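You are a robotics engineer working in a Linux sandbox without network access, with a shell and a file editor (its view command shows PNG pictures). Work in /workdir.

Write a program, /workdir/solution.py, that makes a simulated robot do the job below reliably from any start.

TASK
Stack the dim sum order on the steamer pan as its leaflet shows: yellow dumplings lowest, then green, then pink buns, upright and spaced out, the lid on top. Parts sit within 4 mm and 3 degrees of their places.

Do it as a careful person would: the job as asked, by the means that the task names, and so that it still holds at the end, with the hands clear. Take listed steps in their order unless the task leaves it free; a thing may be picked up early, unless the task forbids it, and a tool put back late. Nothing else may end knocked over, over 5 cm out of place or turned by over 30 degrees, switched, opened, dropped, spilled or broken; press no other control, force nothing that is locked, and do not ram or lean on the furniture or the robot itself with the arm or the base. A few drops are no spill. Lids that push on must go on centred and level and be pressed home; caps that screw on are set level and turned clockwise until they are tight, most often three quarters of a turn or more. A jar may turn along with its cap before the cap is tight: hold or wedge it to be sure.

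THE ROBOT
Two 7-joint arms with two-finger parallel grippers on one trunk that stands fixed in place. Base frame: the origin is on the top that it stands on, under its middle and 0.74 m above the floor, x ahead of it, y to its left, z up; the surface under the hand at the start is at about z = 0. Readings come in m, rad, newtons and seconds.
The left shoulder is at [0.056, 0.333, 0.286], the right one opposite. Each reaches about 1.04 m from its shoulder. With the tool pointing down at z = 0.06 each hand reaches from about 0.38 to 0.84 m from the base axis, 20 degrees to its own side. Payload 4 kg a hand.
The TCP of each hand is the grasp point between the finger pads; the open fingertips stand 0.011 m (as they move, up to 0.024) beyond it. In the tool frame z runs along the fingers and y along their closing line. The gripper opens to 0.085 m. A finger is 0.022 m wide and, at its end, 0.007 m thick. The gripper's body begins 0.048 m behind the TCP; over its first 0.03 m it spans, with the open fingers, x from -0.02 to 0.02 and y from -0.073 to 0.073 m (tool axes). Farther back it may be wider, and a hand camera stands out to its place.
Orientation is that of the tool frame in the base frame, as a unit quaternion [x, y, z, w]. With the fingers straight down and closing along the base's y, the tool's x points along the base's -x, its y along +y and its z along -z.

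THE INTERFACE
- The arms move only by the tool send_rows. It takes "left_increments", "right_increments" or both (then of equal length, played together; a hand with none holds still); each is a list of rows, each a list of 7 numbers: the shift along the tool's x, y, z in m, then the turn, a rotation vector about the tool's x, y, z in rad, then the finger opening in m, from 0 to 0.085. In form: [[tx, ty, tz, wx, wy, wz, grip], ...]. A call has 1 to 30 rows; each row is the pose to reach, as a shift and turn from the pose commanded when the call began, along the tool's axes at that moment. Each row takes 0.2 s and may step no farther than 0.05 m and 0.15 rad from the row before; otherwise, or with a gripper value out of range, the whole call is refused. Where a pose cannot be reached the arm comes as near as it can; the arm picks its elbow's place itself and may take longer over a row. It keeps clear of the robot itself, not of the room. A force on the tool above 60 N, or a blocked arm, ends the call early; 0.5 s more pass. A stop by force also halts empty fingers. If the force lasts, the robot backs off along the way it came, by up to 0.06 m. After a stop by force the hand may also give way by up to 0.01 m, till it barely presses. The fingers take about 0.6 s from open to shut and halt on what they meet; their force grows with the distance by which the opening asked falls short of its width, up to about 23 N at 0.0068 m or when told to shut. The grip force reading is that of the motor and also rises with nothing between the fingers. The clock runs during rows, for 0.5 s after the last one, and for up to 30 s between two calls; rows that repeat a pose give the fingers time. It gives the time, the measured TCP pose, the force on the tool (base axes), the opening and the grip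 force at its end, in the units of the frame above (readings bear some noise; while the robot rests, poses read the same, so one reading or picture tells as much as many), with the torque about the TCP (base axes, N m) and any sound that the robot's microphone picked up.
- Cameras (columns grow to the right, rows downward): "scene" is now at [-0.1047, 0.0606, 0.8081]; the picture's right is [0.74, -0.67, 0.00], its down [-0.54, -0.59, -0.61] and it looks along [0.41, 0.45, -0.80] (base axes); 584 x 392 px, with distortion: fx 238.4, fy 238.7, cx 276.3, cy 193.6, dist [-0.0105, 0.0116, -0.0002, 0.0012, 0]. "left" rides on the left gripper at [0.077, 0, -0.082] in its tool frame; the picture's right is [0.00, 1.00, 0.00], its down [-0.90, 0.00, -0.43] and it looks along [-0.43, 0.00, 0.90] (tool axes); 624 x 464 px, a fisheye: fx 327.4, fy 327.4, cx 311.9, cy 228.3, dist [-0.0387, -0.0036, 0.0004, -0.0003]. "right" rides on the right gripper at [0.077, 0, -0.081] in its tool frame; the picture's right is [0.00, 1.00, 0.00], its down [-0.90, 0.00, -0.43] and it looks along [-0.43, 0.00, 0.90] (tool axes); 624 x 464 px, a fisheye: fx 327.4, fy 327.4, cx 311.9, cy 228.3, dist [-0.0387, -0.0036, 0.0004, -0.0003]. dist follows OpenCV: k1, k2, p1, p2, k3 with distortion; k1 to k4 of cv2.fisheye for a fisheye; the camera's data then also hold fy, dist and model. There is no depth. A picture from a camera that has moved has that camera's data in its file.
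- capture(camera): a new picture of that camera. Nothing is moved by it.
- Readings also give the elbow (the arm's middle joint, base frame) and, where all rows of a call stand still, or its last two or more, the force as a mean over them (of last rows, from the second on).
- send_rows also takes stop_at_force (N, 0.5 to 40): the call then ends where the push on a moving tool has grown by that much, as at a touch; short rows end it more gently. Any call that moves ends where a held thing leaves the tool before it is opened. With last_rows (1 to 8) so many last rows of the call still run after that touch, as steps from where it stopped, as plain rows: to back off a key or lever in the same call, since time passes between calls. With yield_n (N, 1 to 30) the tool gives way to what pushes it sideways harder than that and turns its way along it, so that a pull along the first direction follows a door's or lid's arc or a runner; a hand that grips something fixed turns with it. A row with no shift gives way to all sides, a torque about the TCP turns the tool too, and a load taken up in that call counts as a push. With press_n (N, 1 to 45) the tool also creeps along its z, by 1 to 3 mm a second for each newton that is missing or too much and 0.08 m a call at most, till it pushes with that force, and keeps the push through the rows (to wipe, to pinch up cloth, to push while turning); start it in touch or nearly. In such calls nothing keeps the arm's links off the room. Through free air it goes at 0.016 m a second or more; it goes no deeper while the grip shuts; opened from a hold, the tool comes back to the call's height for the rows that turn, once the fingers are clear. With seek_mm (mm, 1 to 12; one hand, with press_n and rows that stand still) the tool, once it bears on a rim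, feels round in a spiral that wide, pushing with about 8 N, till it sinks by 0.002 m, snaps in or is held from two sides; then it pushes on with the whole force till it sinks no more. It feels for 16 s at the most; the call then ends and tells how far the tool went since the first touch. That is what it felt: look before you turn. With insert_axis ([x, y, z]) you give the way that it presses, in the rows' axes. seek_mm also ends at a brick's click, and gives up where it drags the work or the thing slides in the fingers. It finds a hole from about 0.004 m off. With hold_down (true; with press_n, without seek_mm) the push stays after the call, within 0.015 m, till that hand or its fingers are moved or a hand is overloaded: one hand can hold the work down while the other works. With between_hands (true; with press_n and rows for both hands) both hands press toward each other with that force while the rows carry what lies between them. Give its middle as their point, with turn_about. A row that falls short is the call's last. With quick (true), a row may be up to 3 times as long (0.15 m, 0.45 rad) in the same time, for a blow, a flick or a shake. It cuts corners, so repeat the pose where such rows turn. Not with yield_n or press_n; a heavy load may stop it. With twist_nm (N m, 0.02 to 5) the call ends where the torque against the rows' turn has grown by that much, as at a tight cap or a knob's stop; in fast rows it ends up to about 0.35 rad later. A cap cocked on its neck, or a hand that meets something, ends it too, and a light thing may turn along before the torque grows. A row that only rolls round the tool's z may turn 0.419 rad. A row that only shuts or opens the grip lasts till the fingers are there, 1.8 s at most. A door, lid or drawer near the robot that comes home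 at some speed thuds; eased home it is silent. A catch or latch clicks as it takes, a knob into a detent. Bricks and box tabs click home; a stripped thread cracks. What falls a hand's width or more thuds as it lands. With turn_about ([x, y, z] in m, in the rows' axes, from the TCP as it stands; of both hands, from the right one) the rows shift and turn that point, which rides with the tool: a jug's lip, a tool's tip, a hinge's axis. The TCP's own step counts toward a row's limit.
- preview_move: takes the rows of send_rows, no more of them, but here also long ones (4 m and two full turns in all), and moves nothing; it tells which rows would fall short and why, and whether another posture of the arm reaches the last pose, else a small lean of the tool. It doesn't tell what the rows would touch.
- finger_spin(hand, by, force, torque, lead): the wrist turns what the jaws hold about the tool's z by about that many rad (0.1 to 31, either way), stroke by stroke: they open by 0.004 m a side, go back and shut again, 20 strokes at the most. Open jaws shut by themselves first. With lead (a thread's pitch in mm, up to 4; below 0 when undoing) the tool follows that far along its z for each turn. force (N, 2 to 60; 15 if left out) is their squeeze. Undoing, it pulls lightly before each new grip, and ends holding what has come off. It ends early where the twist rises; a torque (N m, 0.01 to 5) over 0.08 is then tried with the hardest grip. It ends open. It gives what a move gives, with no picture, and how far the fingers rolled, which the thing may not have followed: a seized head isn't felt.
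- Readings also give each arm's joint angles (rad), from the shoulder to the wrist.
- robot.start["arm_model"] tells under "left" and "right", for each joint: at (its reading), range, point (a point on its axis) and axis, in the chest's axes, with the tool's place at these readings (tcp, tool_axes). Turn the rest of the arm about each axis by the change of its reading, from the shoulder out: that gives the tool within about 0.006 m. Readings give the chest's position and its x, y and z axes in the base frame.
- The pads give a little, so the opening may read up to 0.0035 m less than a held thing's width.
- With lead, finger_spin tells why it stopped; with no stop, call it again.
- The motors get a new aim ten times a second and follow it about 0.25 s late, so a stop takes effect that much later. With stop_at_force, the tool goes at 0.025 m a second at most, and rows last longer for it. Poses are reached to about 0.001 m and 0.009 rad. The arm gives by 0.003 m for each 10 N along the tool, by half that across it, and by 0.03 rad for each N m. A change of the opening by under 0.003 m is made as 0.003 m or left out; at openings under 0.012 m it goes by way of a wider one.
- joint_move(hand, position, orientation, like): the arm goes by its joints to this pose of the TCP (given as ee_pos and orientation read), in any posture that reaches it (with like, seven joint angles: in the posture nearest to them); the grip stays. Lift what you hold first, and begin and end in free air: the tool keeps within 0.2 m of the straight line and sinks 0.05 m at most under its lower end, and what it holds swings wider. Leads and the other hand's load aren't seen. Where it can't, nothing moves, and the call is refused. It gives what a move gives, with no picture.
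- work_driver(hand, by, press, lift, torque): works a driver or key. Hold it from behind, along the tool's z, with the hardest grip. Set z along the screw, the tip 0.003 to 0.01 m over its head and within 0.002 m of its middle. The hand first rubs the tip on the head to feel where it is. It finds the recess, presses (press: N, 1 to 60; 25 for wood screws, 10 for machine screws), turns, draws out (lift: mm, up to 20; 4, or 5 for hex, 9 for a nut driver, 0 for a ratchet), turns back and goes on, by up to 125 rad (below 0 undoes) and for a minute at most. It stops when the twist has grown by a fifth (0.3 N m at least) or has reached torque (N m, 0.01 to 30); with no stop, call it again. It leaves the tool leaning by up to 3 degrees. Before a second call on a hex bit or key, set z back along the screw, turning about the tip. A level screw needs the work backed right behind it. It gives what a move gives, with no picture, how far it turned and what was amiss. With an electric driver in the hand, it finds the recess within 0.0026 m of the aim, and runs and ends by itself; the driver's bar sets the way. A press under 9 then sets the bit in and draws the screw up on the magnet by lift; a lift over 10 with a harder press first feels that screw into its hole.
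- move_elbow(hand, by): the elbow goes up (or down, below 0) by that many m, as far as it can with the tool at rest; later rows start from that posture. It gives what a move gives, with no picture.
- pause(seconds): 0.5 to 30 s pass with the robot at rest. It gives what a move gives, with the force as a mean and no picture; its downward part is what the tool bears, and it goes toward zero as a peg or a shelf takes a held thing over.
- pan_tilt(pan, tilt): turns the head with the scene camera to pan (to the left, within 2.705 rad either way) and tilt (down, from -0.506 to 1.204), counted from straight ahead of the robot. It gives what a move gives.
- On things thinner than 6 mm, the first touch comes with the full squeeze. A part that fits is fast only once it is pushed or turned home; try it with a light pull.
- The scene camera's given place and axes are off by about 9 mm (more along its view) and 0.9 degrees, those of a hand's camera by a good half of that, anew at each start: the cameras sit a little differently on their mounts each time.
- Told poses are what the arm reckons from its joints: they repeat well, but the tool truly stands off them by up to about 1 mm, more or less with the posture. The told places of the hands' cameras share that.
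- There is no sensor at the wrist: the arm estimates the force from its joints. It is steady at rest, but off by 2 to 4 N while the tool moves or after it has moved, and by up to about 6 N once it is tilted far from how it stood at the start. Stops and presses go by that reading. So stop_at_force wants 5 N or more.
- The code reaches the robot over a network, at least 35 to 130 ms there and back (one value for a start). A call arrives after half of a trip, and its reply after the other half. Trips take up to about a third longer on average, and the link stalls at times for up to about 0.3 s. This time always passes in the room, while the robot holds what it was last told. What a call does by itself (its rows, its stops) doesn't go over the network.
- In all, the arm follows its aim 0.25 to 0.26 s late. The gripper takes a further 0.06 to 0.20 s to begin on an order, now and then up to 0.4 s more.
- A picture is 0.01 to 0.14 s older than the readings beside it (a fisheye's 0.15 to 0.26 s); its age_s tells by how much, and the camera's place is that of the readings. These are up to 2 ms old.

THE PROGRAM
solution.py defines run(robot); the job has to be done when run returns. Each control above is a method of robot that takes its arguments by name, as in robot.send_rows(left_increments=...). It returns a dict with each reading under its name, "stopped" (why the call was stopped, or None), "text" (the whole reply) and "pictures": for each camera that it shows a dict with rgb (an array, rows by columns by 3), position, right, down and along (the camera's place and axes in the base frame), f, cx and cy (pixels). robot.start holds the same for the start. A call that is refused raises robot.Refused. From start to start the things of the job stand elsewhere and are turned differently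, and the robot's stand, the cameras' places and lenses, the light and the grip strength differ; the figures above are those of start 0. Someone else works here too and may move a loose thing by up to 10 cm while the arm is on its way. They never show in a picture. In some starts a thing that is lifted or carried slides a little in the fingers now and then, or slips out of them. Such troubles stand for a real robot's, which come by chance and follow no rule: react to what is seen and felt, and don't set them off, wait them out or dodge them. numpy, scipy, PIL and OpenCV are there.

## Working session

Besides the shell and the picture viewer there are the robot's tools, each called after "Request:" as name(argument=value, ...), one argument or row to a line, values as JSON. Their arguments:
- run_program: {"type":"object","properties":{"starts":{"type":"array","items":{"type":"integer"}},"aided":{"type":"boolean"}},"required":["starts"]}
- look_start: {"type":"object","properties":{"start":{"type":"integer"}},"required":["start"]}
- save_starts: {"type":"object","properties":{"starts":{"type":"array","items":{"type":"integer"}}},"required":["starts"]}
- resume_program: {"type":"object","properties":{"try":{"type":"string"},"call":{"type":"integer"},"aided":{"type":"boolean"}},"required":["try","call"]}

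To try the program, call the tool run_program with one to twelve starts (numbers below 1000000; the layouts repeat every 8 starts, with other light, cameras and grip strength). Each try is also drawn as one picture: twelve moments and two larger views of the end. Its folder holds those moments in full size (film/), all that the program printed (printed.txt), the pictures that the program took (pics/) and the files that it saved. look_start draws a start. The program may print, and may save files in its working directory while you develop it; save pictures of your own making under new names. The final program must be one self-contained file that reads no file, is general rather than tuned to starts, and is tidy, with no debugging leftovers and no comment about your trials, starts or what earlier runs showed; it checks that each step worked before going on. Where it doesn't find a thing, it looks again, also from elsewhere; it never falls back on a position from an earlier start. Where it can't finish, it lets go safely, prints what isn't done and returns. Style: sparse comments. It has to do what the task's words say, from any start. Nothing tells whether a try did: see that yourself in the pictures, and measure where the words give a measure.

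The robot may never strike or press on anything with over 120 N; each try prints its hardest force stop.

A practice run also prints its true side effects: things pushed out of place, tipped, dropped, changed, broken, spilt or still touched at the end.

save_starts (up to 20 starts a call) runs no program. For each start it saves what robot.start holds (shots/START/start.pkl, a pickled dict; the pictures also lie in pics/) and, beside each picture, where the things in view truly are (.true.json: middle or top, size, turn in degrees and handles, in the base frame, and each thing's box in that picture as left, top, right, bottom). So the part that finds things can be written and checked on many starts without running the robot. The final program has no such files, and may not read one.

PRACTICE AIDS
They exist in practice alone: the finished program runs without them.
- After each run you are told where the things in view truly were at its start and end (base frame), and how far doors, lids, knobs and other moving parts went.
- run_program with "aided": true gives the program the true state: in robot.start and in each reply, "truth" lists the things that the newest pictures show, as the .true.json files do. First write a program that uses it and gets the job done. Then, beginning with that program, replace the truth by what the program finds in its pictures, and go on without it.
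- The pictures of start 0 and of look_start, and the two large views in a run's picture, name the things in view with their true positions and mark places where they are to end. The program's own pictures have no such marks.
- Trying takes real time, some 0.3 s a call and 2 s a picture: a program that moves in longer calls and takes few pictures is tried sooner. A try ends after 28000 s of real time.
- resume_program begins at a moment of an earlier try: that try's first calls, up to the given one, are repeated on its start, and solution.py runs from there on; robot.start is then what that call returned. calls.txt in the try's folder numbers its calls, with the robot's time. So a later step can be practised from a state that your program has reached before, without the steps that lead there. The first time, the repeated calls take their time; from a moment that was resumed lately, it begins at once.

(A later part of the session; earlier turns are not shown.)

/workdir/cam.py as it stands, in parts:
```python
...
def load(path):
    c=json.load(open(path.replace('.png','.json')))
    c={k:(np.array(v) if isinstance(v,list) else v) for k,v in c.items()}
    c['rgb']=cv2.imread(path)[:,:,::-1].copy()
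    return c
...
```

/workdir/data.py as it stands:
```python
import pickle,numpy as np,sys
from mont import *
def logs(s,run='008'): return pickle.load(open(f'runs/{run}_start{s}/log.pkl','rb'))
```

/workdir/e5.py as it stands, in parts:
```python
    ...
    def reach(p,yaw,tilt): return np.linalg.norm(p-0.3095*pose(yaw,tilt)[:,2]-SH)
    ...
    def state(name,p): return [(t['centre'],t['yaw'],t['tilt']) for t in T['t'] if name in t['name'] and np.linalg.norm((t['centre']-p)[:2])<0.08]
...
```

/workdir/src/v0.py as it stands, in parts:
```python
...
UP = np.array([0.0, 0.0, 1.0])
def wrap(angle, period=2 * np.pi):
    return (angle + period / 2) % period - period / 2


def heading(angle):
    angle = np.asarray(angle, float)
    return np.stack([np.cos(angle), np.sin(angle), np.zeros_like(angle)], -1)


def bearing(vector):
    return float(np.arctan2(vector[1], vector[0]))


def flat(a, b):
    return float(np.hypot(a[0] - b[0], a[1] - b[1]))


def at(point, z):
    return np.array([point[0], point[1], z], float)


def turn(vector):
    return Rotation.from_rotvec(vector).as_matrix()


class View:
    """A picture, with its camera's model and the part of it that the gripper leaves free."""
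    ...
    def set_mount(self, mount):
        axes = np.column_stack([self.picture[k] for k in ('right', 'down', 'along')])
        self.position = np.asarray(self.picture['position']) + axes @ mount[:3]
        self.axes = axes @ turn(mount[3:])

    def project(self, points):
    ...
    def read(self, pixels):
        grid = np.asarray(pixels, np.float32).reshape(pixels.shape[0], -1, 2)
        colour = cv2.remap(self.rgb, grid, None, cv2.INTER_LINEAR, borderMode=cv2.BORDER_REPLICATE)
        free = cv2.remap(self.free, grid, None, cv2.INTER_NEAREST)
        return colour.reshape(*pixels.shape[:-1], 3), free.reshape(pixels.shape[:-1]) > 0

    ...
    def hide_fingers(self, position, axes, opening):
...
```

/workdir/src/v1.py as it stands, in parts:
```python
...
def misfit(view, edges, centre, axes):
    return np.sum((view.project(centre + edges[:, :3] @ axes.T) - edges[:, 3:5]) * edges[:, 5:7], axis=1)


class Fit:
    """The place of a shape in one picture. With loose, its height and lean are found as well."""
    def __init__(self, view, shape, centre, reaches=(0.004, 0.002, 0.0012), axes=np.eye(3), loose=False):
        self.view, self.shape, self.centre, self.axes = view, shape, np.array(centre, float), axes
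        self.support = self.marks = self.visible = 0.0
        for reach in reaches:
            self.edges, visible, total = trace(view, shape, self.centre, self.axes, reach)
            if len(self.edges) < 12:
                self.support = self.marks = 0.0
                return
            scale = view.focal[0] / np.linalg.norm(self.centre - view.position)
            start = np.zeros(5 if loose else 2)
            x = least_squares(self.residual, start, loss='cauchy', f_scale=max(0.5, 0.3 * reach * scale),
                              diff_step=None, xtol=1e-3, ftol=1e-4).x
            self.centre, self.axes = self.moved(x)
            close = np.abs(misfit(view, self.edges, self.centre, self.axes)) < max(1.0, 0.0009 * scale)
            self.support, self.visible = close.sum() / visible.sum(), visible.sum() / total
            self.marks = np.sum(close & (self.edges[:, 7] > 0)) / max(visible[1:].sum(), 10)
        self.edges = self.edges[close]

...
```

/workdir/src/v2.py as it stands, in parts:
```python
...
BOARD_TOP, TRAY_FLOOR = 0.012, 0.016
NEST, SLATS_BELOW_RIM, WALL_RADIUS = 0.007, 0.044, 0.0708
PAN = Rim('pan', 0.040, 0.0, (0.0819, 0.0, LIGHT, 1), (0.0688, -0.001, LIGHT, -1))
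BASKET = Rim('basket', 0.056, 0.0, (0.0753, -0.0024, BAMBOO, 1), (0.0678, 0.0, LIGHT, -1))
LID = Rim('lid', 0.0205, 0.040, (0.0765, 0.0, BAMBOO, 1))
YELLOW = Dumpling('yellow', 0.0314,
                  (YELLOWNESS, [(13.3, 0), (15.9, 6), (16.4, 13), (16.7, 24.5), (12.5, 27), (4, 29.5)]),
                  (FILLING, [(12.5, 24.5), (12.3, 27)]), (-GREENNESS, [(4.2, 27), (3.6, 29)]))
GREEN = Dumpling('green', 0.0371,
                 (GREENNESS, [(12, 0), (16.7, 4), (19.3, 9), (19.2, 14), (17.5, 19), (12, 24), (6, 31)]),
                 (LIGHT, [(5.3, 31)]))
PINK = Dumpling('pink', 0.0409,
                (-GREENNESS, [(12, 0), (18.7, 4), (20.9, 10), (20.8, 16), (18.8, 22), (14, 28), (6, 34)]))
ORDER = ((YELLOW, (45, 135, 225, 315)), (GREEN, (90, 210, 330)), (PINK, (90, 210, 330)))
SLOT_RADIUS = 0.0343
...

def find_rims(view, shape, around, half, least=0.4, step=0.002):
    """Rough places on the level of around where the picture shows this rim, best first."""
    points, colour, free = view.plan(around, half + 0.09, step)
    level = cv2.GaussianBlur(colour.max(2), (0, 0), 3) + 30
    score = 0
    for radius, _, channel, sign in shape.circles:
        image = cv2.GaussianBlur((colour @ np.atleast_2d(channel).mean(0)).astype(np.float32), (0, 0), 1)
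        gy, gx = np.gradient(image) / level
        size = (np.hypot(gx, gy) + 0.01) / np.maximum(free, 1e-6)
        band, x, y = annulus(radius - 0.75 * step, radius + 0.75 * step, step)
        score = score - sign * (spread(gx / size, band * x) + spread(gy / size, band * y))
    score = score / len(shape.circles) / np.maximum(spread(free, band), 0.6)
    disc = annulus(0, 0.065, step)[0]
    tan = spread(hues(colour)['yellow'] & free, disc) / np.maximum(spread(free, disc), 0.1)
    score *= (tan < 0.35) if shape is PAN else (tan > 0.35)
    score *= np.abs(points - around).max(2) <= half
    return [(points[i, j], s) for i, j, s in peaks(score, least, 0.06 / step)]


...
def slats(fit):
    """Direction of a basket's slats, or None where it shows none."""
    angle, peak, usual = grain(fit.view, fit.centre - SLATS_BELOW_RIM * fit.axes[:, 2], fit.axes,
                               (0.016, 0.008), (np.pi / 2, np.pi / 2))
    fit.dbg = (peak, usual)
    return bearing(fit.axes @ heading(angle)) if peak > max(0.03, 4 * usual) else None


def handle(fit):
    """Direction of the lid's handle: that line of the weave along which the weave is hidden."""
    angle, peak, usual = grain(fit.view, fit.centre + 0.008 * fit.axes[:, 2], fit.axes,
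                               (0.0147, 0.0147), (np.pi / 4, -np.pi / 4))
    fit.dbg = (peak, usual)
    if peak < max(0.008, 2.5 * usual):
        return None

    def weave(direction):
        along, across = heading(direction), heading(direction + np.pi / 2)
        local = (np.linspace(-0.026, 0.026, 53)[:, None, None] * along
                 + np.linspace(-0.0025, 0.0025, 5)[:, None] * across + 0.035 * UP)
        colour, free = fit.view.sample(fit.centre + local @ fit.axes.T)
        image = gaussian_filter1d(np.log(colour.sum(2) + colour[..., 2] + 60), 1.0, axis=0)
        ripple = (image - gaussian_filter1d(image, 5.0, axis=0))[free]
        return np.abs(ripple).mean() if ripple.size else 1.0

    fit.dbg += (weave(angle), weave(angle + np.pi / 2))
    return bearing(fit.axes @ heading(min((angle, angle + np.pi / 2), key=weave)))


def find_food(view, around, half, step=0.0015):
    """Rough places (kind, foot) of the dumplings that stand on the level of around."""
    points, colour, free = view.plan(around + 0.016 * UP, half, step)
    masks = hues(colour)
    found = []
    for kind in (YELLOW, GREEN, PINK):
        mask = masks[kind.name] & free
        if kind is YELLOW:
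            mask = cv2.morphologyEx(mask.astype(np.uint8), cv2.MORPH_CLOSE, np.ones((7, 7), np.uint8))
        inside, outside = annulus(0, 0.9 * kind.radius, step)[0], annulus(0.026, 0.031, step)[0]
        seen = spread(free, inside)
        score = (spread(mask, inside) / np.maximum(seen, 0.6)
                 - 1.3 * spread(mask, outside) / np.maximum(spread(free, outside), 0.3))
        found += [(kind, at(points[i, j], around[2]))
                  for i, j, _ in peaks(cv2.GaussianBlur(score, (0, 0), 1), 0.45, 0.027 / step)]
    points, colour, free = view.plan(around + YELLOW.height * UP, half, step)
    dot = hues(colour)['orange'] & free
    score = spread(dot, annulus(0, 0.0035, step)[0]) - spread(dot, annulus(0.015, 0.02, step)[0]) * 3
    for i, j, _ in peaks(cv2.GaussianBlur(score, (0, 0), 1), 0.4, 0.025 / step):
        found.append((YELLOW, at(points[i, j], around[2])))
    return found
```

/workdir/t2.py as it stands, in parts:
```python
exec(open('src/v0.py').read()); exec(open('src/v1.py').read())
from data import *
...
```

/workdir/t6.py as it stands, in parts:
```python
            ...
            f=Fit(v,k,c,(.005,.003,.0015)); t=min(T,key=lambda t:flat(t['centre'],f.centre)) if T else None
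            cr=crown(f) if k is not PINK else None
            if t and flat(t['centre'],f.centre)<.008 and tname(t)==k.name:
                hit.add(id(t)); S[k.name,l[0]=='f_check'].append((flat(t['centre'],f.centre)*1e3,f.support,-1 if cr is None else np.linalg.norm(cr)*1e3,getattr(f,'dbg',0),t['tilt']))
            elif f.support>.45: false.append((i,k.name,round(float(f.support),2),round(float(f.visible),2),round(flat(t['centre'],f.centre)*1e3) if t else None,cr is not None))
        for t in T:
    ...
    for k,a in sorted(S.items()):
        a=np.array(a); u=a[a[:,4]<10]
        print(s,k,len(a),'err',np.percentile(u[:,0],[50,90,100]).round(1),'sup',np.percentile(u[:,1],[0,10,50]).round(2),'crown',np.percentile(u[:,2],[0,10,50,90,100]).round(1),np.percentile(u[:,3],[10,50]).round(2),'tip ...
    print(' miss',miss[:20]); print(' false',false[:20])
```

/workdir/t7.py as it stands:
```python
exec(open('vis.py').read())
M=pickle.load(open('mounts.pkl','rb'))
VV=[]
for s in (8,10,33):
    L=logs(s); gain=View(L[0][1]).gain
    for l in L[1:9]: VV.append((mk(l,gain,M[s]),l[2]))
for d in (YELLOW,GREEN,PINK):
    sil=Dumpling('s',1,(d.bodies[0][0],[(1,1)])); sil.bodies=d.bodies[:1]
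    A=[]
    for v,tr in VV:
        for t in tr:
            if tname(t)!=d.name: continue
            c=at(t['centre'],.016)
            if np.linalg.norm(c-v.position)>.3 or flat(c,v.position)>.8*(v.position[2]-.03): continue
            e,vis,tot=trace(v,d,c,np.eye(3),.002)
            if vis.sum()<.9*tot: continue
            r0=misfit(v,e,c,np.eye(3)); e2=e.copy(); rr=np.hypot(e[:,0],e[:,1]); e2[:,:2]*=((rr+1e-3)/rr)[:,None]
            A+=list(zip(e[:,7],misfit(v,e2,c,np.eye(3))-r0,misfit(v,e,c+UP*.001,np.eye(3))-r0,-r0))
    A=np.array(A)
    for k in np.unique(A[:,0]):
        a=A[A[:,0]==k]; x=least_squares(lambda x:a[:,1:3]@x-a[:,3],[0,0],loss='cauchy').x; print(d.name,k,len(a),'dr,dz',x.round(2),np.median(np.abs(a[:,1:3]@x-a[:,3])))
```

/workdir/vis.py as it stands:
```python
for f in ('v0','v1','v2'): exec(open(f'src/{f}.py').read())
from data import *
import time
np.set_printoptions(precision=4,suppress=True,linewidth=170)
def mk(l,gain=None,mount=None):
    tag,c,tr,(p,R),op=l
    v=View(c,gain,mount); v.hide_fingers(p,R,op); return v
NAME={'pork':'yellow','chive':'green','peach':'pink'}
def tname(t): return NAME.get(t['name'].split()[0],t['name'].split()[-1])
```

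```bash
cd /workdir; python3 - <<'E'
s=open('src/v2.py').read()
s=s.replace("(16.7, 24.5), (12.5, 27), (4, 29.5)]),","(16.6, 26.3), (12.3, 29.5)]),").replace("[(12.5, 24.5), (12.3, 27)]","[(12.4, 27.5), (12.2, 29.5)]").replace("[(4.2, 27), (3.6, 29)]","[(4, 30.3), (3.4, 32)]").replace("[(5.3, 31)]","[(4.9, 32)]")
s=s.replace("around + YELLOW.height * UP","around + 0.031 * UP")
open('src/v2.py','w').write(s)
s=open('t6.py').read()
s=s.replace("cr=crown(f) if k is not PINK else None","cr=f.marks")
s=s.replace("-1 if cr is None else np.linalg.norm(cr)*1e3,getattr(f,'dbg',0),t['tilt']","cr,flat(c,v.position)/(v.position[2]-z),t['tilt']")
s=s.replace("u=a[a[:,4]<10]","u=a[(a[:,4]<10)&(a[:,3]<.75)]").replace("[0,10,50,90,100]).round(1),np.percentile(u[:,3],[10,50]).round(2)","[0,10,50]).round(2)")
s=s.replace("elif f.support>.45:","elif f.support>.35 and (f.marks>.35 or k is PINK):").replace("cr is not None)","round(float(cr),2))").replace("hit.add(id(t)); S","hit.add(id(t))\n                if f.visible>.8: S")
open('t6.py','w').write(s)
E
python3 t7.py; python3 t6.py
```

```text
yellow 0.0 1692 dr,dz [-0.1   0.44] 0.798079481670807
yellow 1.0 1770 dr,dz [0.05 0.41] 0.8417480459868203
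yellow 2.0 633 dr,dz [0.41 2.19] 0.8497027125786207
green 0.0 905 dr,dz [ 0.04 -0.09] 0.7620362457231754
green 1.0 379 dr,dz [-0.01  0.01] 0.8134052578142004
pink 0.0 1768 dr,dz [ 0.06 -0.24] 0.8317233215584148
8 ('green', False) 38 err [0.8 1.3 1.5] sup [0.82 0.96 0.99] crown [0.8 0.9 1. ] tipped []
8 ('green', True) 3 err [0.3 0.5 0.6] sup [0.99 0.99 1.  ] crown [1. 1. 1.] tipped []
8 ('pink', False) 49 err [0.7 1.2 2.5] sup [0.71 0.87 0.98] crown [0. 0. 0.] tipped []
8 ('pink', True) 6 err [1.  1.2 1.3] sup [0.96 0.96 1.  ] crown [0. 0. 0.] tipped []
8 ('yellow', False) 55 err [0.7 1.2 1.7] sup [0.7  0.79 0.86] crown [0.54 0.76 0.85] tipped []
8 ('yellow', True) 10 err [0.6 0.7 0.9] sup [0.66 0.66 0.7 ] crown [0.78 0.83 0.86] tipped []
 miss []
 false [(1, 'yellow', 0.37, 0.44, 275, 0.48), (4, 'yellow', 0.38, 0.34, 120, 0.36)]
10 ('green', False) 34 err [1.4 1.8 2. ] sup [0.88 0.96 1.  ] crown [0.85 0.95 1.  ] tipped []
10 ('green', True) 6 err [0.9 1.  1. ] sup [0.93 0.93 0.98] crown [1. 1. 1.] tipped []
10 ('pink', False) 50 err [1.1 1.6 1.9] sup [0.85 0.9  0.98] crown [0. 0. 0.] tipped []
10 ('yellow', False) 80 err [1.3 1.7 2.4] sup [0.66 0.72 0.85] crown [0.53 0.69 0.84] tipped [[0.39, 0.13, 0.71, 180.0], [0.44, 0.26, 0.81, 180.0], [0.47, 0.34, 0.96, 180.0]]
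10 ('yellow', True) 5 err [1.5 1.7 1.8] sup [0.81 0.81 0.82] crown [0.88 0.88 0.88] tipped []
 miss []
 false [(8, 'green', 0.39, 0.53, 424, 0.45), (74, 'pink', 0.59, 0.77, 55, 0.0), (80, 'pink', 0.71, 0.44, 55, 0.0), (86, 'pink', 0.52, 0.56, 433, 0.0), (86, 'yellow', 0.35, 1.0, 472, 0.41)]
33 ('green', False) 26 err [1.  1.2 1.4] sup [0.93 0.96 1.  ] crown [1. 1. 1.] tipped []
33 ('pink', False) 30 err [0.9 1.4 1.8] sup [0.94 0.95 0.98] crown [0. 0. 0.] tipped []
33 ('yellow', False) 60 err [0.8 1.4 1.6] sup [0.77 0.83 0.86] crown [0.74 0.82 0.87] tipped []
33 ('yellow', True) 6 err [0.7 1.1 1.2] sup [0.62 0.66 0.76] crown [0.82 0.83 0.87] tipped []
 miss []
 false [(1, 'yellow', 0.41, 1.0, 232, 0.49), (2, 'yellow', 0.45, 0.41, 427, 0.47), (6, 'yellow', 0.42, 0.43, 550, 0.9), (6, 'yellow', 0.42, 1.0, 353, 0.43), (8, 'yellow', 0.39, 1.0, 347, 0.46)]
```

```bash
cd /workdir; cat > t8.py <<'E'
exec(open('vis.py').read())
import json,glob
for s in [0,1]+list(range(3,36)):
    st=pickle.load(open(f'shots/{s}/start.pkl','rb')); T=json.load(open(f'shots/{s}/pics/000_scene.true.json'))['things']
    if s==0:
        print(st.keys()); print(json.dumps(st['arm_model']['left'])[:1500])
    v=View(st['pictures']['scene']); t0=time.time(); o=[]
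    for sh,least in ((BASKET,.35),(PAN,.5)):
      for c,sc in find_rims(v,sh,np.array([.4,0,.06]),.75,least,.004):
        t=min(T,key=lambda t:flat(t['centre'],c)+(tname(t) in('board','tray'))); d=flat(t['centre'],c)
        o.append('%s%.2f%s'%(sh.name[0],sc,'' if d<.04 and tname(t)==sh.name else '(lid)' if d<.06 and tname(t)=='lid' else '!%s'%np.round(c[:2],2)))
    F=[(k,c) for k,c in find_food(v,np.array([.4,.1,.016]),.8,.003) if k is not YELLOW]
    good=[min(flat(t['centre'],c) for t in T if tname(t) in NAME.values())<.04 for k,c in F]
    print(s,' '.join(o),'| food',sum(good),[(k.name,np.round(c[:2],2).tolist()) for (k,c),g in zip(F,good) if not g][:3],round(time.time()-t0,1))
E
python3 t8.py; grep -h -i "preview" -A3 e*.py | head -20; grep -h -i "short" runs/*/printed.txt | head -5 | cut -c1-400
```

```text
dict_keys(['stopped', 'text', 'time_s', 'left_ee_pos', 'left_orientation', 'left_contact_force', 'left_ft_torque', 'left_opening', 'left_grip_force', 'left_joint angles', 'left_elbow', 'right_ee_pos', 'right_orientation', 'right_contact_force', 'right_ft_torque', 'right_opening', 'right_grip_force', 'right_joint angles', 'right_elbow', 'chest position', 'chest axes', 'head pan, tilt', 'pictures', 'arm_model'])
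{"at": [-0.99152, 0.08378, 0.29828, 1.59959, -0.02461, 1.46206, -1.8497], "range": [[-3.05433, 3.05433], [-2.19911, 2.19911], [-3.05433, 3.05433], [0.03491, 2.53073], [-3.05433, 3.05433], [-2.04204, 2.04204], [-3.05433, 3.05433]], "point": [[0.06, 0.33, -0.1283], [0.0555, 0.3329, 0.0], [0.0598, 0.3512, 0.2097], [0.0756, 0.3641, 0.4192], [0.1388, 0.5615, 0.3964], [0.168, 0.6627, 0.3849], [0.1681, 0.6627, 0.2174]], "axis": [[0.0, 0.0, -1.0], [-0.8369, 0.5474, 0.0], [0.0458, 0.0701, 0.9965], [-0.9602, 0.2781, 0.0246], [0.274, 0.9556, -0.1086], [-0.9613, 0.2756, 0.0002], [-0.0002, 0.0, -1.0]], "slides": [false, false, false, false, false, false, false], "tcp": [0.1681, 0.6627, 0.0754], "tool_axes": [[-1.0, 0.0003, 0.0002], [0.0003, 1.0, 0.0], [-0.0002, 0.0, -1.0]]}
0 b0.81 b0.79 b0.65 p0.74![0.57 0.49] | food 8 [('pink', [0.36, -0.08]), ('pink', [0.33, 0.04])] 0.4
1 b0.81 b0.78 b0.74 p0.75 | food 6 [] 0.4
3 b0.84 b0.82 b0.79 p0.75![0.59 0.47] | food 5 [('pink', [0.37, -0.09]), ('pink', [0.35, 0.03])] 0.4
4 b0.77 b0.72 b0.52 p0.68![0.58 0.45] | food 7 [('pink', [0.33, 0.03]), ('pink', [0.35, -0.1])] 0.4
5 b0.70 | food 8 [] 0.4
6 b0.52![0.56 0.12] b0.49 b0.47![0.41 0.3 ] | food 3 [('green', [0.54, 0.62]), ('green', [0.43, 0.7]), ('pink', [0.47, 0.62])] 0.4
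7 b0.87 b0.84 b0.83 p0.69 | food 7 [] 0.4
8 b0.65 b0.58 b0.58 p0.63![0.54 0.49] | food 4 [('pink', [0.31, 0.06]), ('pink', [0.34, -0.06])] 0.4
9 b0.84 b0.83 b0.78 b0.37![-0.15 -0.49] p0.71![ 0.44 -0.06] | food 7 [] 0.4
10 b0.69 b0.60 b0.58 p0.66![0.59 0.41] | food 6 [('pink', [0.63, 0.63]), ('pink', [0.34, -0.0]), ('pink', [0.36, -0.12])] 0.4
11 b0.80 b0.78 b0.75 p0.73![0.58 0.48] | food 6 [] 0.4
12 b0.67 b0.66 b0.65 p0.67![0.58 0.46] | food 9 [] 0.4
13 b0.53 | food 3 [('green', [0.48, 0.7]), ('green', [0.72, 0.65]), ('pink', [0.54, 0.68])] 0.4
14 b0.78 b0.76 b0.73 p0.69![0.62 0.37] | food 2 [('pink', [0.39, -0.06]), ('pink', [0.65, 0.6]), ('pink', [0.54, 0.62])] 0.4
15 b0.84 b0.84 b0.83 p0.69 | food 6 [('pink', [-0.16, -0.18])] 0.4
16 b0.81 b0.79 b0.78 p0.76![0.58 0.49] | food 8 [] 0.4
17 b0.86 b0.85 b0.78 p0.74 | food 8 [] 0.4
18 b0.77 b0.72 b0.69 p0.73![0.61 0.41] | food 6 [('pink', [0.35, -0.01]), ('pink', [0.37, -0.13])] 0.4
19 b0.66 b0.59 b0.58 p0.66![0.58 0.47] | food 8 [('pink', [0.36, -0.07]), ('pink', [0.33, 0.05])] 0.4
20 b0.76 b0.74 b0.54 p0.72![0.6  0.48] | food 6 [('pink', [0.36, -0.06])] 0.4
21 b0.69 | food 6 [('pink', [0.39, -0.18]), ('pink', [0.36, -0.05])] 0.4
22 b0.75 b0.75 b0.66 p0.74![0.62 0.42] | food 4 [('pink', [0.41, -0.14]), ('pink', [0.38, -0.01])] 0.4
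23 b0.82 b0.81 b0.76 p0.72![ 0.49 -0.03] | food 7 [('pink', [-0.14, -0.19])] 0.4
24 b0.72 b0.71 b0.69 p0.70![0.55 0.5 ] | food 9 [('pink', [0.36, -0.06])] 0.4
25 b0.79 b0.78 b0.73 b0.36![-0.16 -0.5 ] p0.73 | food 6 [] 0.4
26 b0.84 b0.79 b0.76 p0.79![0.62 0.44] | food 6 [('green', [0.77, 0.76]), ('pink', [0.69, 0.69]), ('pink', [0.36, 0.01])] 0.4
27 b0.80 b0.77 b0.71 p0.66![0.6  0.45] | food 8 [] 0.4
28 b0.80 b0.78 b0.50 p0.70![0.6  0.45] | food 9 [('pink', [0.34, 0.03]), ('pink', [0.36, -0.1])] 0.4
29 b0.80 | food 8 [('pink', [0.4, -0.16]), ('pink', [0.37, -0.04]), ('pink', [0.4, -0.11])] 0.4
30 b0.66 b0.66 b0.62 p0.66![0.63 0.41] | food 7 [] 0.4
31 b0.87 b0.84 b0.80 p0.72![ 0.48 -0.03] | food 7 [('pink', [-0.15, -0.18])] 0.4
32 b0.57 b0.54 b0.50 p0.52![0.54 0.47] | food 3 [('green', [0.51, 0.71]), ('pink', [0.57, 0.69])] 0.4
33 b0.83 b0.81 b0.77 p0.73![ 0.44 -0.06] | food 6 [] 0.4
34 b0.82 b0.81 b0.78 p0.73![0.62 0.42] | food 9 [('pink', [0.37, -0.12]), ('pink', [0.35, 0.0])] 0.4
35 b0.79 b0.78 b0.75 p0.69![0.59 0.44] | food 7 [] 0.4
```

```bash
cd /workdir; grep -h "stopped" runs/*/printed.txt | sed 's/[0-9.]\+/N/g' | sort | uniq -c | cut -c1-260; cat > t9.py <<'E'
exec(open('vis.py').read())
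M=pickle.load(open('mounts.pkl','rb'))
for s in (8,10,33):
    L=logs(s); gain=View(L[0][1]).gain; o=[]
    for i,l in enumerate(L):
        if s==33 and i>32: break
        v=mk(l,gain,M[s]); p,R=l[3]
        if l[0] in('b_shut','b_carry','l_shut','l_carry'):
            sh=BASKET if l[0][0]=='b' else LID
            T=[t for t in l[2] if tname(t)==sh.name]; t=min(T,key=lambda t:abs(t['centre'][2]-p[2]+.028)+abs(flat(t['centre'],p)-.07*(sh is BASKET)))
            c=np.array(t['centre'])+UP*(.028 if sh is BASKET else -.0095)
            f=Fit(v,sh,c+[.004,-.003,.002],(.01,.005,.0025,.0012),loose=True); d=(slats if sh is BASKET else handle)(f)
            print(s,l[0],np.round((f.centre-c)*1e3,1),'lean',np.round(np.degrees(f.axes[:2,2]),1),t['tilt'],'sup %.2f vis %.2f'%(f.support,f.visible),None if d is None else round(wrap(np.degrees(d)-t['yaw'],180),1),np.round(f.dbg,3))
        if l[0]=='f_down':
            t=min([t for t in l[2] if tname(t) in NAME.values()],key=lambda t:np.linalg.norm(t['centre']-p)); k={'yellow':YELLOW,'green':GREEN,'pink':PINK}[tname(t)]
            loc=R.T@(at(t['centre'],.016)-p)
        if l[0] in('f_lift','f_carry'):
            c=p+R@loc; f=Fit(v,k,c,(.005,.003,.0015))
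            d=min(np.linalg.norm(np.array(t['centre'])-UP*t['size'][2]/2-c) for t in l[2] if tname(t)==k.name)
            o.append('%s%s true%.0f sh%.1f s%.2f m%.2f v%.2f'%(k.name[0],l[0][2],d*1e3,flat(f.centre,c)*1e3,f.support,f.marks,f.visible))
    for j in range(0,len(o),4): print('  ',' | '.join(o[j:j+4]))
E
python3 t9.py
```

```text
      1 dict_keys(['stopped', 'text', 'time_s', 'left_ee_pos', 'left_orientation', 'left_contact_force', 'left_ft_torque', 'left_opening', 'left_grip_force', 'left_joint angles', 'left_elbow', 'right_ee_pos', 'right_orientation', 'right_contact_force', 'right_
      1 stopped stopped in row N (left hand): the arm was blocked (upper arm on something outside); the commanded pose is now the measured one
      9 stopped stopped in row N (left hand): the force on the tool changed by as much as was asked; the commanded pose now lies on the row's line, as far along as the tool got
      2 stopped stopped in row N (left hand): the force on the tool passed its limit at N N (the readings are from after the stop); the commanded pose is now the measured one
     23 stopped stopped in row N (left hand): the held thing left the tool; the commanded pose is now the measured one
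8 b_shut [ 0.4  0.1 -0.6] lean [0.2 0.2] 0 sup 0.92 vis 0.58 0.2 [0.158 0.002]
8 b_carry [-0.2  0.4 -1.5] lean [0.5 0.7] 0 sup 0.97 vis 0.59 0.6 [0.115 0.002]
8 b_shut [ 0.2 -0.5 -1. ] lean [-0.6  0.6] 0 sup 0.88 vis 0.59 0.0 [0.216 0.002]
8 b_carry [-0.1 -0.5 -1.4] lean [-0.6  0.6] 0 sup 0.91 vis 0.59 -0.2 [0.131 0.004]
8 b_shut [ 0.4  0.1 -0.4] lean [-0.   0.3] 0 sup 0.85 vis 0.59 0.0 [0.177 0.001]
8 b_carry [-0.7 -0.4 -1.3] lean [0.1 0.5] 0 sup 0.82 vis 0.59 0.4 [0.121 0.002]
8 l_shut [-0.6 -0.9 -1. ] lean [-0.   0.5] 0 sup 1.00 vis 0.72 0.4 [0.043 0.008 0.218 0.117]
8 l_carry [-0.6  0.1 -0.1] lean [-0.1 -0.1] 0 sup 0.98 vis 0.73 0.5 [0.03  0.007 0.217 0.116]
   yl true1 sh0.6 s0.78 m0.78 v0.56 | yc true0 sh0.8 s0.78 m0.80 v0.59 | yl true1 sh0.9 s0.73 m0.75 v0.60 | yc true0 sh0.6 s0.76 m0.74 v0.59
   yl true1 sh0.3 s0.79 m0.79 v0.60 | yc true1 sh0.4 s0.76 m0.77 v0.60 | yl true1 sh0.6 s0.77 m0.78 v0.64 | yc true0 sh0.6 s0.83 m0.83 v0.61
   gl true48 sh0.0 s0.00 m0.00 v0.00 | gc true286 sh2.2 s0.00 m0.00 v0.66 | gl true1 sh0.4 s0.71 m0.70 v0.66 | gc true1 sh0.4 s0.67 m0.55 v0.68
   gl true1 sh0.6 s0.80 m1.00 v0.68 | gc true1 sh0.8 s0.74 m0.70 v0.69 | pl true1 sh0.6 s0.85 m0.00 v0.54 | pc true1 sh1.3 s0.68 m0.00 v0.58
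   pl true1 sh1.6 s0.67 m0.00 v0.56 | pc true1 sh0.9 s0.71 m0.00 v0.58 | pl true4 sh2.2 s0.70 m0.00 v0.56 | pc true4 sh1.6 s0.64 m0.00 v0.58
10 b_shut [-1.3 -0.1 -1.7] lean [1.2 0.9] 0 sup 0.89 vis 0.62 0.9 [0.188 0.001]
10 b_carry [-1.2 -0.  -1.8] lean [0.4 0.9] 1 sup 0.88 vis 0.63 0.6 [0.143 0.002]
10 b_shut [-0.7 -0.  -1.5] lean [-0.3  1.8] 0 sup 0.89 vis 0.62 1.0 [0.22  0.003]
10 b_carry [-1.7 -1.4 -1.9] lean [-0.3  1.7] 0 sup 0.91 vis 0.61 0.0 [0.136 0.003]
10 b_shut [-1.   0.9 -0.7] lean [0.4 0.6] 0 sup 0.84 vis 0.62 0.8 [0.193 0.001]
10 b_carry [-1.5 -0.4 -1. ] lean [0.6 1.3] 0 sup 0.91 vis 0.62 0.9 [0.148 0.002]
10 l_shut [-1.4 -0.6 -0.3] lean [0.  0.2] 0 sup 1.00 vis 0.87 -0.6 [0.047 0.007 0.048 0.095]
10 l_carry [-1.  -0.9 -0.9] lean [-0.4 -0.1] 0 sup 1.00 vis 0.87 -0.9 [0.042 0.006 0.092 0.047]
   yl true1 sh2.8 s0.69 m0.72 v0.61 | yc true2 sh2.8 s0.62 m0.72 v0.59 | yl true71 sh2.0 s0.24 m0.18 v0.57 | yc true79 sh1.5 s0.20 m0.15 v0.57
   yl true48 sh4.3 s0.19 m0.18 v0.63 | yc true91 sh3.8 s0.25 m0.21 v0.61 | yl true1 sh2.1 s0.69 m0.81 v0.59 | yc true1 sh1.6 s0.76 m0.76 v0.59
   gl true1 sh2.3 s0.76 m0.75 v0.68 | gc true1 sh2.1 s0.75 m0.80 v0.65 | gl true1 sh1.1 s0.95 m0.90 v0.65 | gc true1 sh1.4 s0.91 m0.80 v0.65
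   gl true2 sh1.1 s0.83 m0.95 v0.71 | gc true3 sh0.8 s0.69 m0.90 v0.71 | pl true73 sh0.0 s0.00 m0.00 v0.00 | pc true314 sh0.0 s0.00 m0.00 v0.00
   pl true50 sh0.0 s0.00 m0.00 v0.00 | pc true338 sh0.0 s0.00 m0.00 v0.00 | pl true50 sh2.0 s0.00 m0.00 v0.90 | pc true337 sh4.2 s0.00 m0.00 v0.88
33 b_shut [-1.2 -0.  -1.3] lean [ 1.9 -0.8] 0 sup 0.97 vis 0.59 1.3 [0.188 0.002]
33 b_carry [-2.2 -0.2 -0.6] lean [ 1.5 -1. ] 0 sup 0.97 vis 0.60 0.3 [0.154 0.002]
   yl true1 sh1.2 s0.73 m0.71 v0.64 | yc true1 sh1.5 s0.70 m0.71 v0.64 | yl true1 sh1.1 s0.77 m0.76 v0.61 | yc true1 sh1.1 s0.73 m0.65 v0.60
   yl true2 sh2.0 s0.72 m0.73 v0.64 | yc true1 sh2.3 s0.82 m0.80 v0.66
```

```bash
cd /workdir; python3 - <<'E'
s=open('src/v1.py').read()
s=s.replace(""",
                              diff_step=None, xtol=1e-3""",""",
                              xtol=1e-3""")
open('src/v1.py','w').write(s)
s=open('src/v2.py').read()
s=s.replace("    fit.dbg = (peak, usual)\n","").replace("    fit.dbg += (weave(angle), weave(angle + np.pi / 2))\n","")
s=s.replace("(4, 30.3), (3.4, 32)","(4.2, 31.5), (3.6, 33)")
s=s.replace("""def find_food(view, around, half, step=0.0015):
    \"\"\"Rough places (kind, foot) of the dumplings that stand on the level of around.\"\"\"""","""def spot_food(view, around, half, step=0.0015):
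    \"\"\"Rough places (kind, foot) of what looks like dumplings on the level of around.\"\"\"""")
s=s.replace("def find_rims(","def spot_rims(")
s+='''

class Thing:
    """A part or dumpling as last seen."""

    def __init__(self, shape, centre, yaw=0.0, axes=np.eye(3), upright=True, fit=None):
        self.shape, self.centre, self.yaw, self.axes = shape, np.array(centre, float), yaw, axes
        self.upright, self.fit = upright, fit

    def solid(self):
        """The thing as an upright tube: x, y, inner radius, outer radius, top."""
        if isinstance(self.shape, Dumpling):
            return [*self.centre[:2], -1, self.shape.radius, self.centre[2] + self.shape.height]
        return [*self.centre[:2], -1, self.shape.radius + 0.001, self.centre[2] + self.shape.above]


def measure_part(view, shape, guess, loose=False, axes=np.eye(3), reaches=(0.005, 0.0025, 0.0012), least=0.55):
    fit = Fit(view, shape, guess, reaches, axes, loose)
    if fit.support < least or fit.visible < 0.35:
        return None
    yaw = {BASKET: slats, LID: handle}.get(shape, lambda _: 0.0)(fit)
    return None if yaw is None else Thing(shape, fit.centre, yaw, fit.axes, fit=fit)


def find_parts(view, around, half, shapes=(PAN, BASKET, LID), least=0.5):
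    """The pan, baskets and lid that stand on the board."""
    found = []
    for shape in shapes:
        for guess, _ in spot_rims(view, shape, at(around, BOARD_TOP + shape.below), half, 0.45):
            thing = measure_part(view, shape, guess, least=least)
            if thing and all(flat(thing.centre, other.centre) > 0.1 for other in found):
                found.append(thing)
    return found


def find_food(view, around, half):
    """The dumplings that stand upright on the level of around."""
    found = []
    for kind, guess in spot_food(view, around, half):
        fit = Fit(view, kind, guess, (0.005, 0.003, 0.0015))
        good = fit.visible > 0.55 and fit.support > 0.55 and (kind is PINK or fit.marks > 0.5)
        if good and all(flat(fit.centre, other.centre) > 0.02 for other in found):
            found.append(Thing(kind, fit.centre, fit=fit))
    return found


def calibrate(views):
    """How the camera sits off its told place, from rims that several pictures share."""
    mount = np.zeros(6)
    fits = [thing.fit for view in views for thing in find_parts(view, view.position, 0.3, least=0.25)]
    for reaches in ((0.004, 0.002), (0.002, 0.0012), None):
        marks, seen = [], []
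        for fit in fits:
            same = [i for i, m in enumerate(marks) if m.shape is fit.shape and flat(m.centre, fit.centre) < 0.05]
            seen.append(same[0] if same else len(marks))
            marks += [] if same else [fit]

        def residual(x):
            errors = []
            for fit, i in zip(fits, seen):
                fit.view.set_mount(x[:6])
                errors.append(misfit(fit.view, fit.edges, at(x[6 + 2 * i:], fit.centre[2]), np.eye(3)))
            return np.concatenate(errors + [x[:6] / 0.01])

        if len(fits) < len(marks) + 3:
            return None
        x = np.concatenate([mount] + [m.centre[:2] for m in marks])
        x = least_squares(residual, x, loss='cauchy', f_scale=1.0, x_scale=0.001, ftol=1e-5).x
        mount, error = x[:6], np.median(np.abs(residual(x)))
        if reaches:
            fits = [Fit(fit.view, fit.shape, fit.centre, (0.02, 0.008, *reaches)) if False else
                    Fit(fit.view, fit.shape, at(x[6 + 2 * i:], fit.centre[2]), reaches) for fit, i in zip(fits, seen)]
            fits = [fit for fit in fits if fit.support > 0.6]
    return mount if error < 0.7 else None
'''
s=s.replace("""            fits = [Fit(fit.view, fit.shape, fit.centre, (0.02, 0.008, *reaches)) if False else
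                    Fit(""","""            fits = [Fit(""")
open('src/v2.py','w').write(s)
E
cat > src/m.py <<'E'


class Trouble(Exception):
    pass


def level(yaw):
    """Tool axes with the fingers straight down and the tool's x toward yaw."""
    x = heading(yaw)
    down = np.broadcast_to(-UP, x.shape)
    return np.stack([x, np.cross(down, x), down], -1)


def pose(yaw, tilt=0.0):
    """As level, with the fingertips leaning by tilt toward the tool's x."""
    tilt = np.asarray(tilt, float)
    return level(yaw) @ turn(np.stack([0 * tilt, tilt, 0 * tilt], -1))


def swing(start, end):
    """The shortest rotation vector from one direction to another."""
    axis = np.cross(start, end)
    size = np.linalg.norm(axis)
    return axis / max(size, 1e-9) * np.arctan2(size, np.dot(start, end))


def yaw_and_lean(axes):
    lean = swing(-UP, axes[:, 2])
    upright = turn(-lean) @ axes
    return bearing(upright[:, 0]), upright.T @ lean


def fingertip(opening):
    """How far the fingertips stand beyond the TCP."""
    return np.sqrt(0.057 ** 2 - (opening / 2 - 0.005) ** 2) - 0.0325


def hand_balls(opening):
    """Balls (x, y, z, radius) that fill the hand, in the tool frame."""
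    gap, tip = opening / 2, fingertip(opening)
    finger = [(x, gap + r, tip - back, r) for x in (-0.007, 0.007)
              for back, r in ((0.004, 0.004), (0.014, 0.0045), (0.026, 0.007))]
    finger += [(0, gap + 0.01, tip - 0.045, 0.016), (0, 0.03 + 0.55 * gap, -0.06, 0.021)]
    body = [(0, 0, -0.1, 0.045), (0, 0, -0.17, 0.048), (0, 0, -0.25, 0.048), (0.08, 0, -0.097, 0.03)]
    return np.array(finger + [(x, -y, z, r) for x, y, z, r in finger] + body)


def clearance(positions, axes, balls, solids):
    """The least distance from the balls to the solids, for each pose."""
    if not len(solids):
        return np.ones(len(positions))
    x, y, inner, outer, top = np.array(solids).T
    centres = (positions[:, None] + balls[:, :3] @ np.swapaxes(axes, -1, -2))[..., None, :]
    away = np.hypot(centres[..., 0] - x, centres[..., 1] - y)
    beside, above = np.maximum(away - outer, inner - away), centres[..., 2] - top
    gap = np.hypot(np.maximum(beside, 0), np.maximum(above, 0)) + np.minimum(np.maximum(beside, above), 0)
    return (gap - balls[:, 3:]).min((1, 2))


class Arm:
    UPPER, FORE, HAND = 0.421, 0.314, 0.3095

    def __init__(self, robot, side, state):
        self.robot, self.side, self.state = robot, side, state
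        self.sign = 1 if side == 'left' else -1
        self.shoulder = np.array(state['chest position']) + [0.056, 0.333 * self.sign, 0]
        self.grip = min(self.reading('opening'), 0.085)
        self.gain = self.mount = None

    def reading(self, name):
        return self.state[f'{self.side}_{name}']

    @property
    def position(self):
        return np.array(self.reading('ee_pos'))

    @property
    def axes(self):
        return Rotation.from_quat(self.reading('orientation')).as_matrix()

    def posture(self, positions, axes):
        """Stretch of the arm, its elbow's highest place, and the wrist's bend and twist there."""
        line = positions - self.HAND * axes[..., 2] - self.shoulder
        stretch = np.linalg.norm(line, axis=-1, keepdims=True)
        line = line / stretch
        above = UP - line * line[..., 2:]
        above /= np.linalg.norm(above, axis=-1, keepdims=True)
        along = np.minimum((self.UPPER ** 2 + stretch ** 2 - self.FORE ** 2) / (2 * stretch), self.UPPER)
        elbow = line * along + above * np.sqrt(self.UPPER ** 2 - along ** 2)
        forearm = np.einsum('...i,...ij->...j', line * stretch - elbow, axes)
        bend = np.arctan2(np.hypot(forearm[..., 0], forearm[..., 1]), forearm[..., 2])
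        return stretch[..., 0], self.shoulder + elbow, bend, np.arctan2(forearm[..., 1], forearm[..., 0])

    def strain(self, positions, axes):
        """How awkward each pose is for the arm: about 1 if tiring, above 100 if out of reach."""
        stretch, _, bend, twist = self.posture(positions, axes)
        twist = np.abs(twist)
        beyond = (stretch > 0.722) | (stretch < 0.26) | (twist > 2.8) | (bend > 1.95) | (bend < 0.25)
        return (np.maximum(stretch - 0.66, 0) / 0.025) ** 2 + np.maximum(twist - 1.8, 0) ** 2 + 1000.0 * beyond

    def path(self, position, axes, step=0.04):
        """Poses from here to there: round the shoulder, never through the wrist's stop, eased at both ends."""
        ends = []
        for p, r in ((self.position, self.axes), (position, axes)):
            yaw, lean = yaw_and_lean(r)
            ends.append([bearing(p - self.shoulder), flat(p, self.shoulder), p[2], yaw, *lean])
        first, last = np.array(ends)
        change = last - first
        change[0] = wrap(change[0])
        twisting = float(self.posture(position, axes)[3]) + self.sign * self.reading('joint angles')[6]
        change[3] = change[0] + twisting + wrap(change[3] - change[0] - twisting)
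        length = np.linalg.norm([change[0] * max(first[1], last[1]), change[1], change[2]])
        count = max(length / step, np.linalg.norm(change[3:]) / 0.135, 0.01)
        weights = np.ones(int(np.ceil(count)))
        if count > 0.7:
            weights = np.concatenate([[0.3, 0.7], np.ones(max(int(np.ceil(count - 2)), 0)), [0.7, 0.3]])
        way = first + np.cumsum(weights)[:, None] / weights.sum() * change
        positions = self.shoulder * [1, 1, 0] + heading(way[:, 0]) * way[:, 1:2] + way[:, 2:3] * UP
        return positions, level(way[:, 3]) @ turn(way[:, 4:])

    def rows(self, positions, axes):
        shifts = (positions - self.position) @ self.axes
        turns = Rotation.from_matrix(self.axes.T @ axes).as_rotvec()
        return np.column_stack([shifts, turns, np.full(len(shifts), self.grip)]).tolist()

    def send(self, rows, **options):
        self.state.update(self.robot.send_rows(**{f'{self.side}_increments': rows}, **options))
        stopped = self.state['stopped'] or ''
        if 'limit' in stopped or 'blocked' in stopped:
            raise Trouble(stopped)
        return stopped

    def go(self, position, axes=None, step=0.04, within=0.0015):
        position, axes = np.array(position, float), self.axes if axes is None else axes
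        tries = 0
        while tries < 4:
            miss = np.linalg.norm(position - self.position)
            skew = Rotation.from_matrix(self.axes.T @ axes).magnitude()
            if miss < (within if tries else within / 4) and skew < 8 * within:
                return
            positions, frames = self.path(position, axes, step)
            self.send(self.rows(positions[:22], frames[:22]))
            tries += 1 if len(positions) <= 22 else 0.25
        if np.linalg.norm(position - self.position) > 0.004:
            raise Trouble(f'the {self.side} hand cannot reach {np.round(position, 3)}')

    def touch(self, position, force, step=0.002):
        """Creeps toward position; tells whether the tool met something."""
        count = int(np.clip(np.ceil(np.linalg.norm(position - self.position) / step), 1, 30))
        positions = np.linspace(self.position, position, count + 1)[1:]
        return 'force' in self.send(self.rows(positions, np.stack([self.axes] * count)), stop_at_force=force)

    def set_grip(self, opening, rows=2):
        self.grip = float(np.clip(opening, 0, 0.085))
        for _ in range(3):
            if not self.send([[0.0] * 6 + [self.grip]] * rows):
                return

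    def raise_elbow(self):
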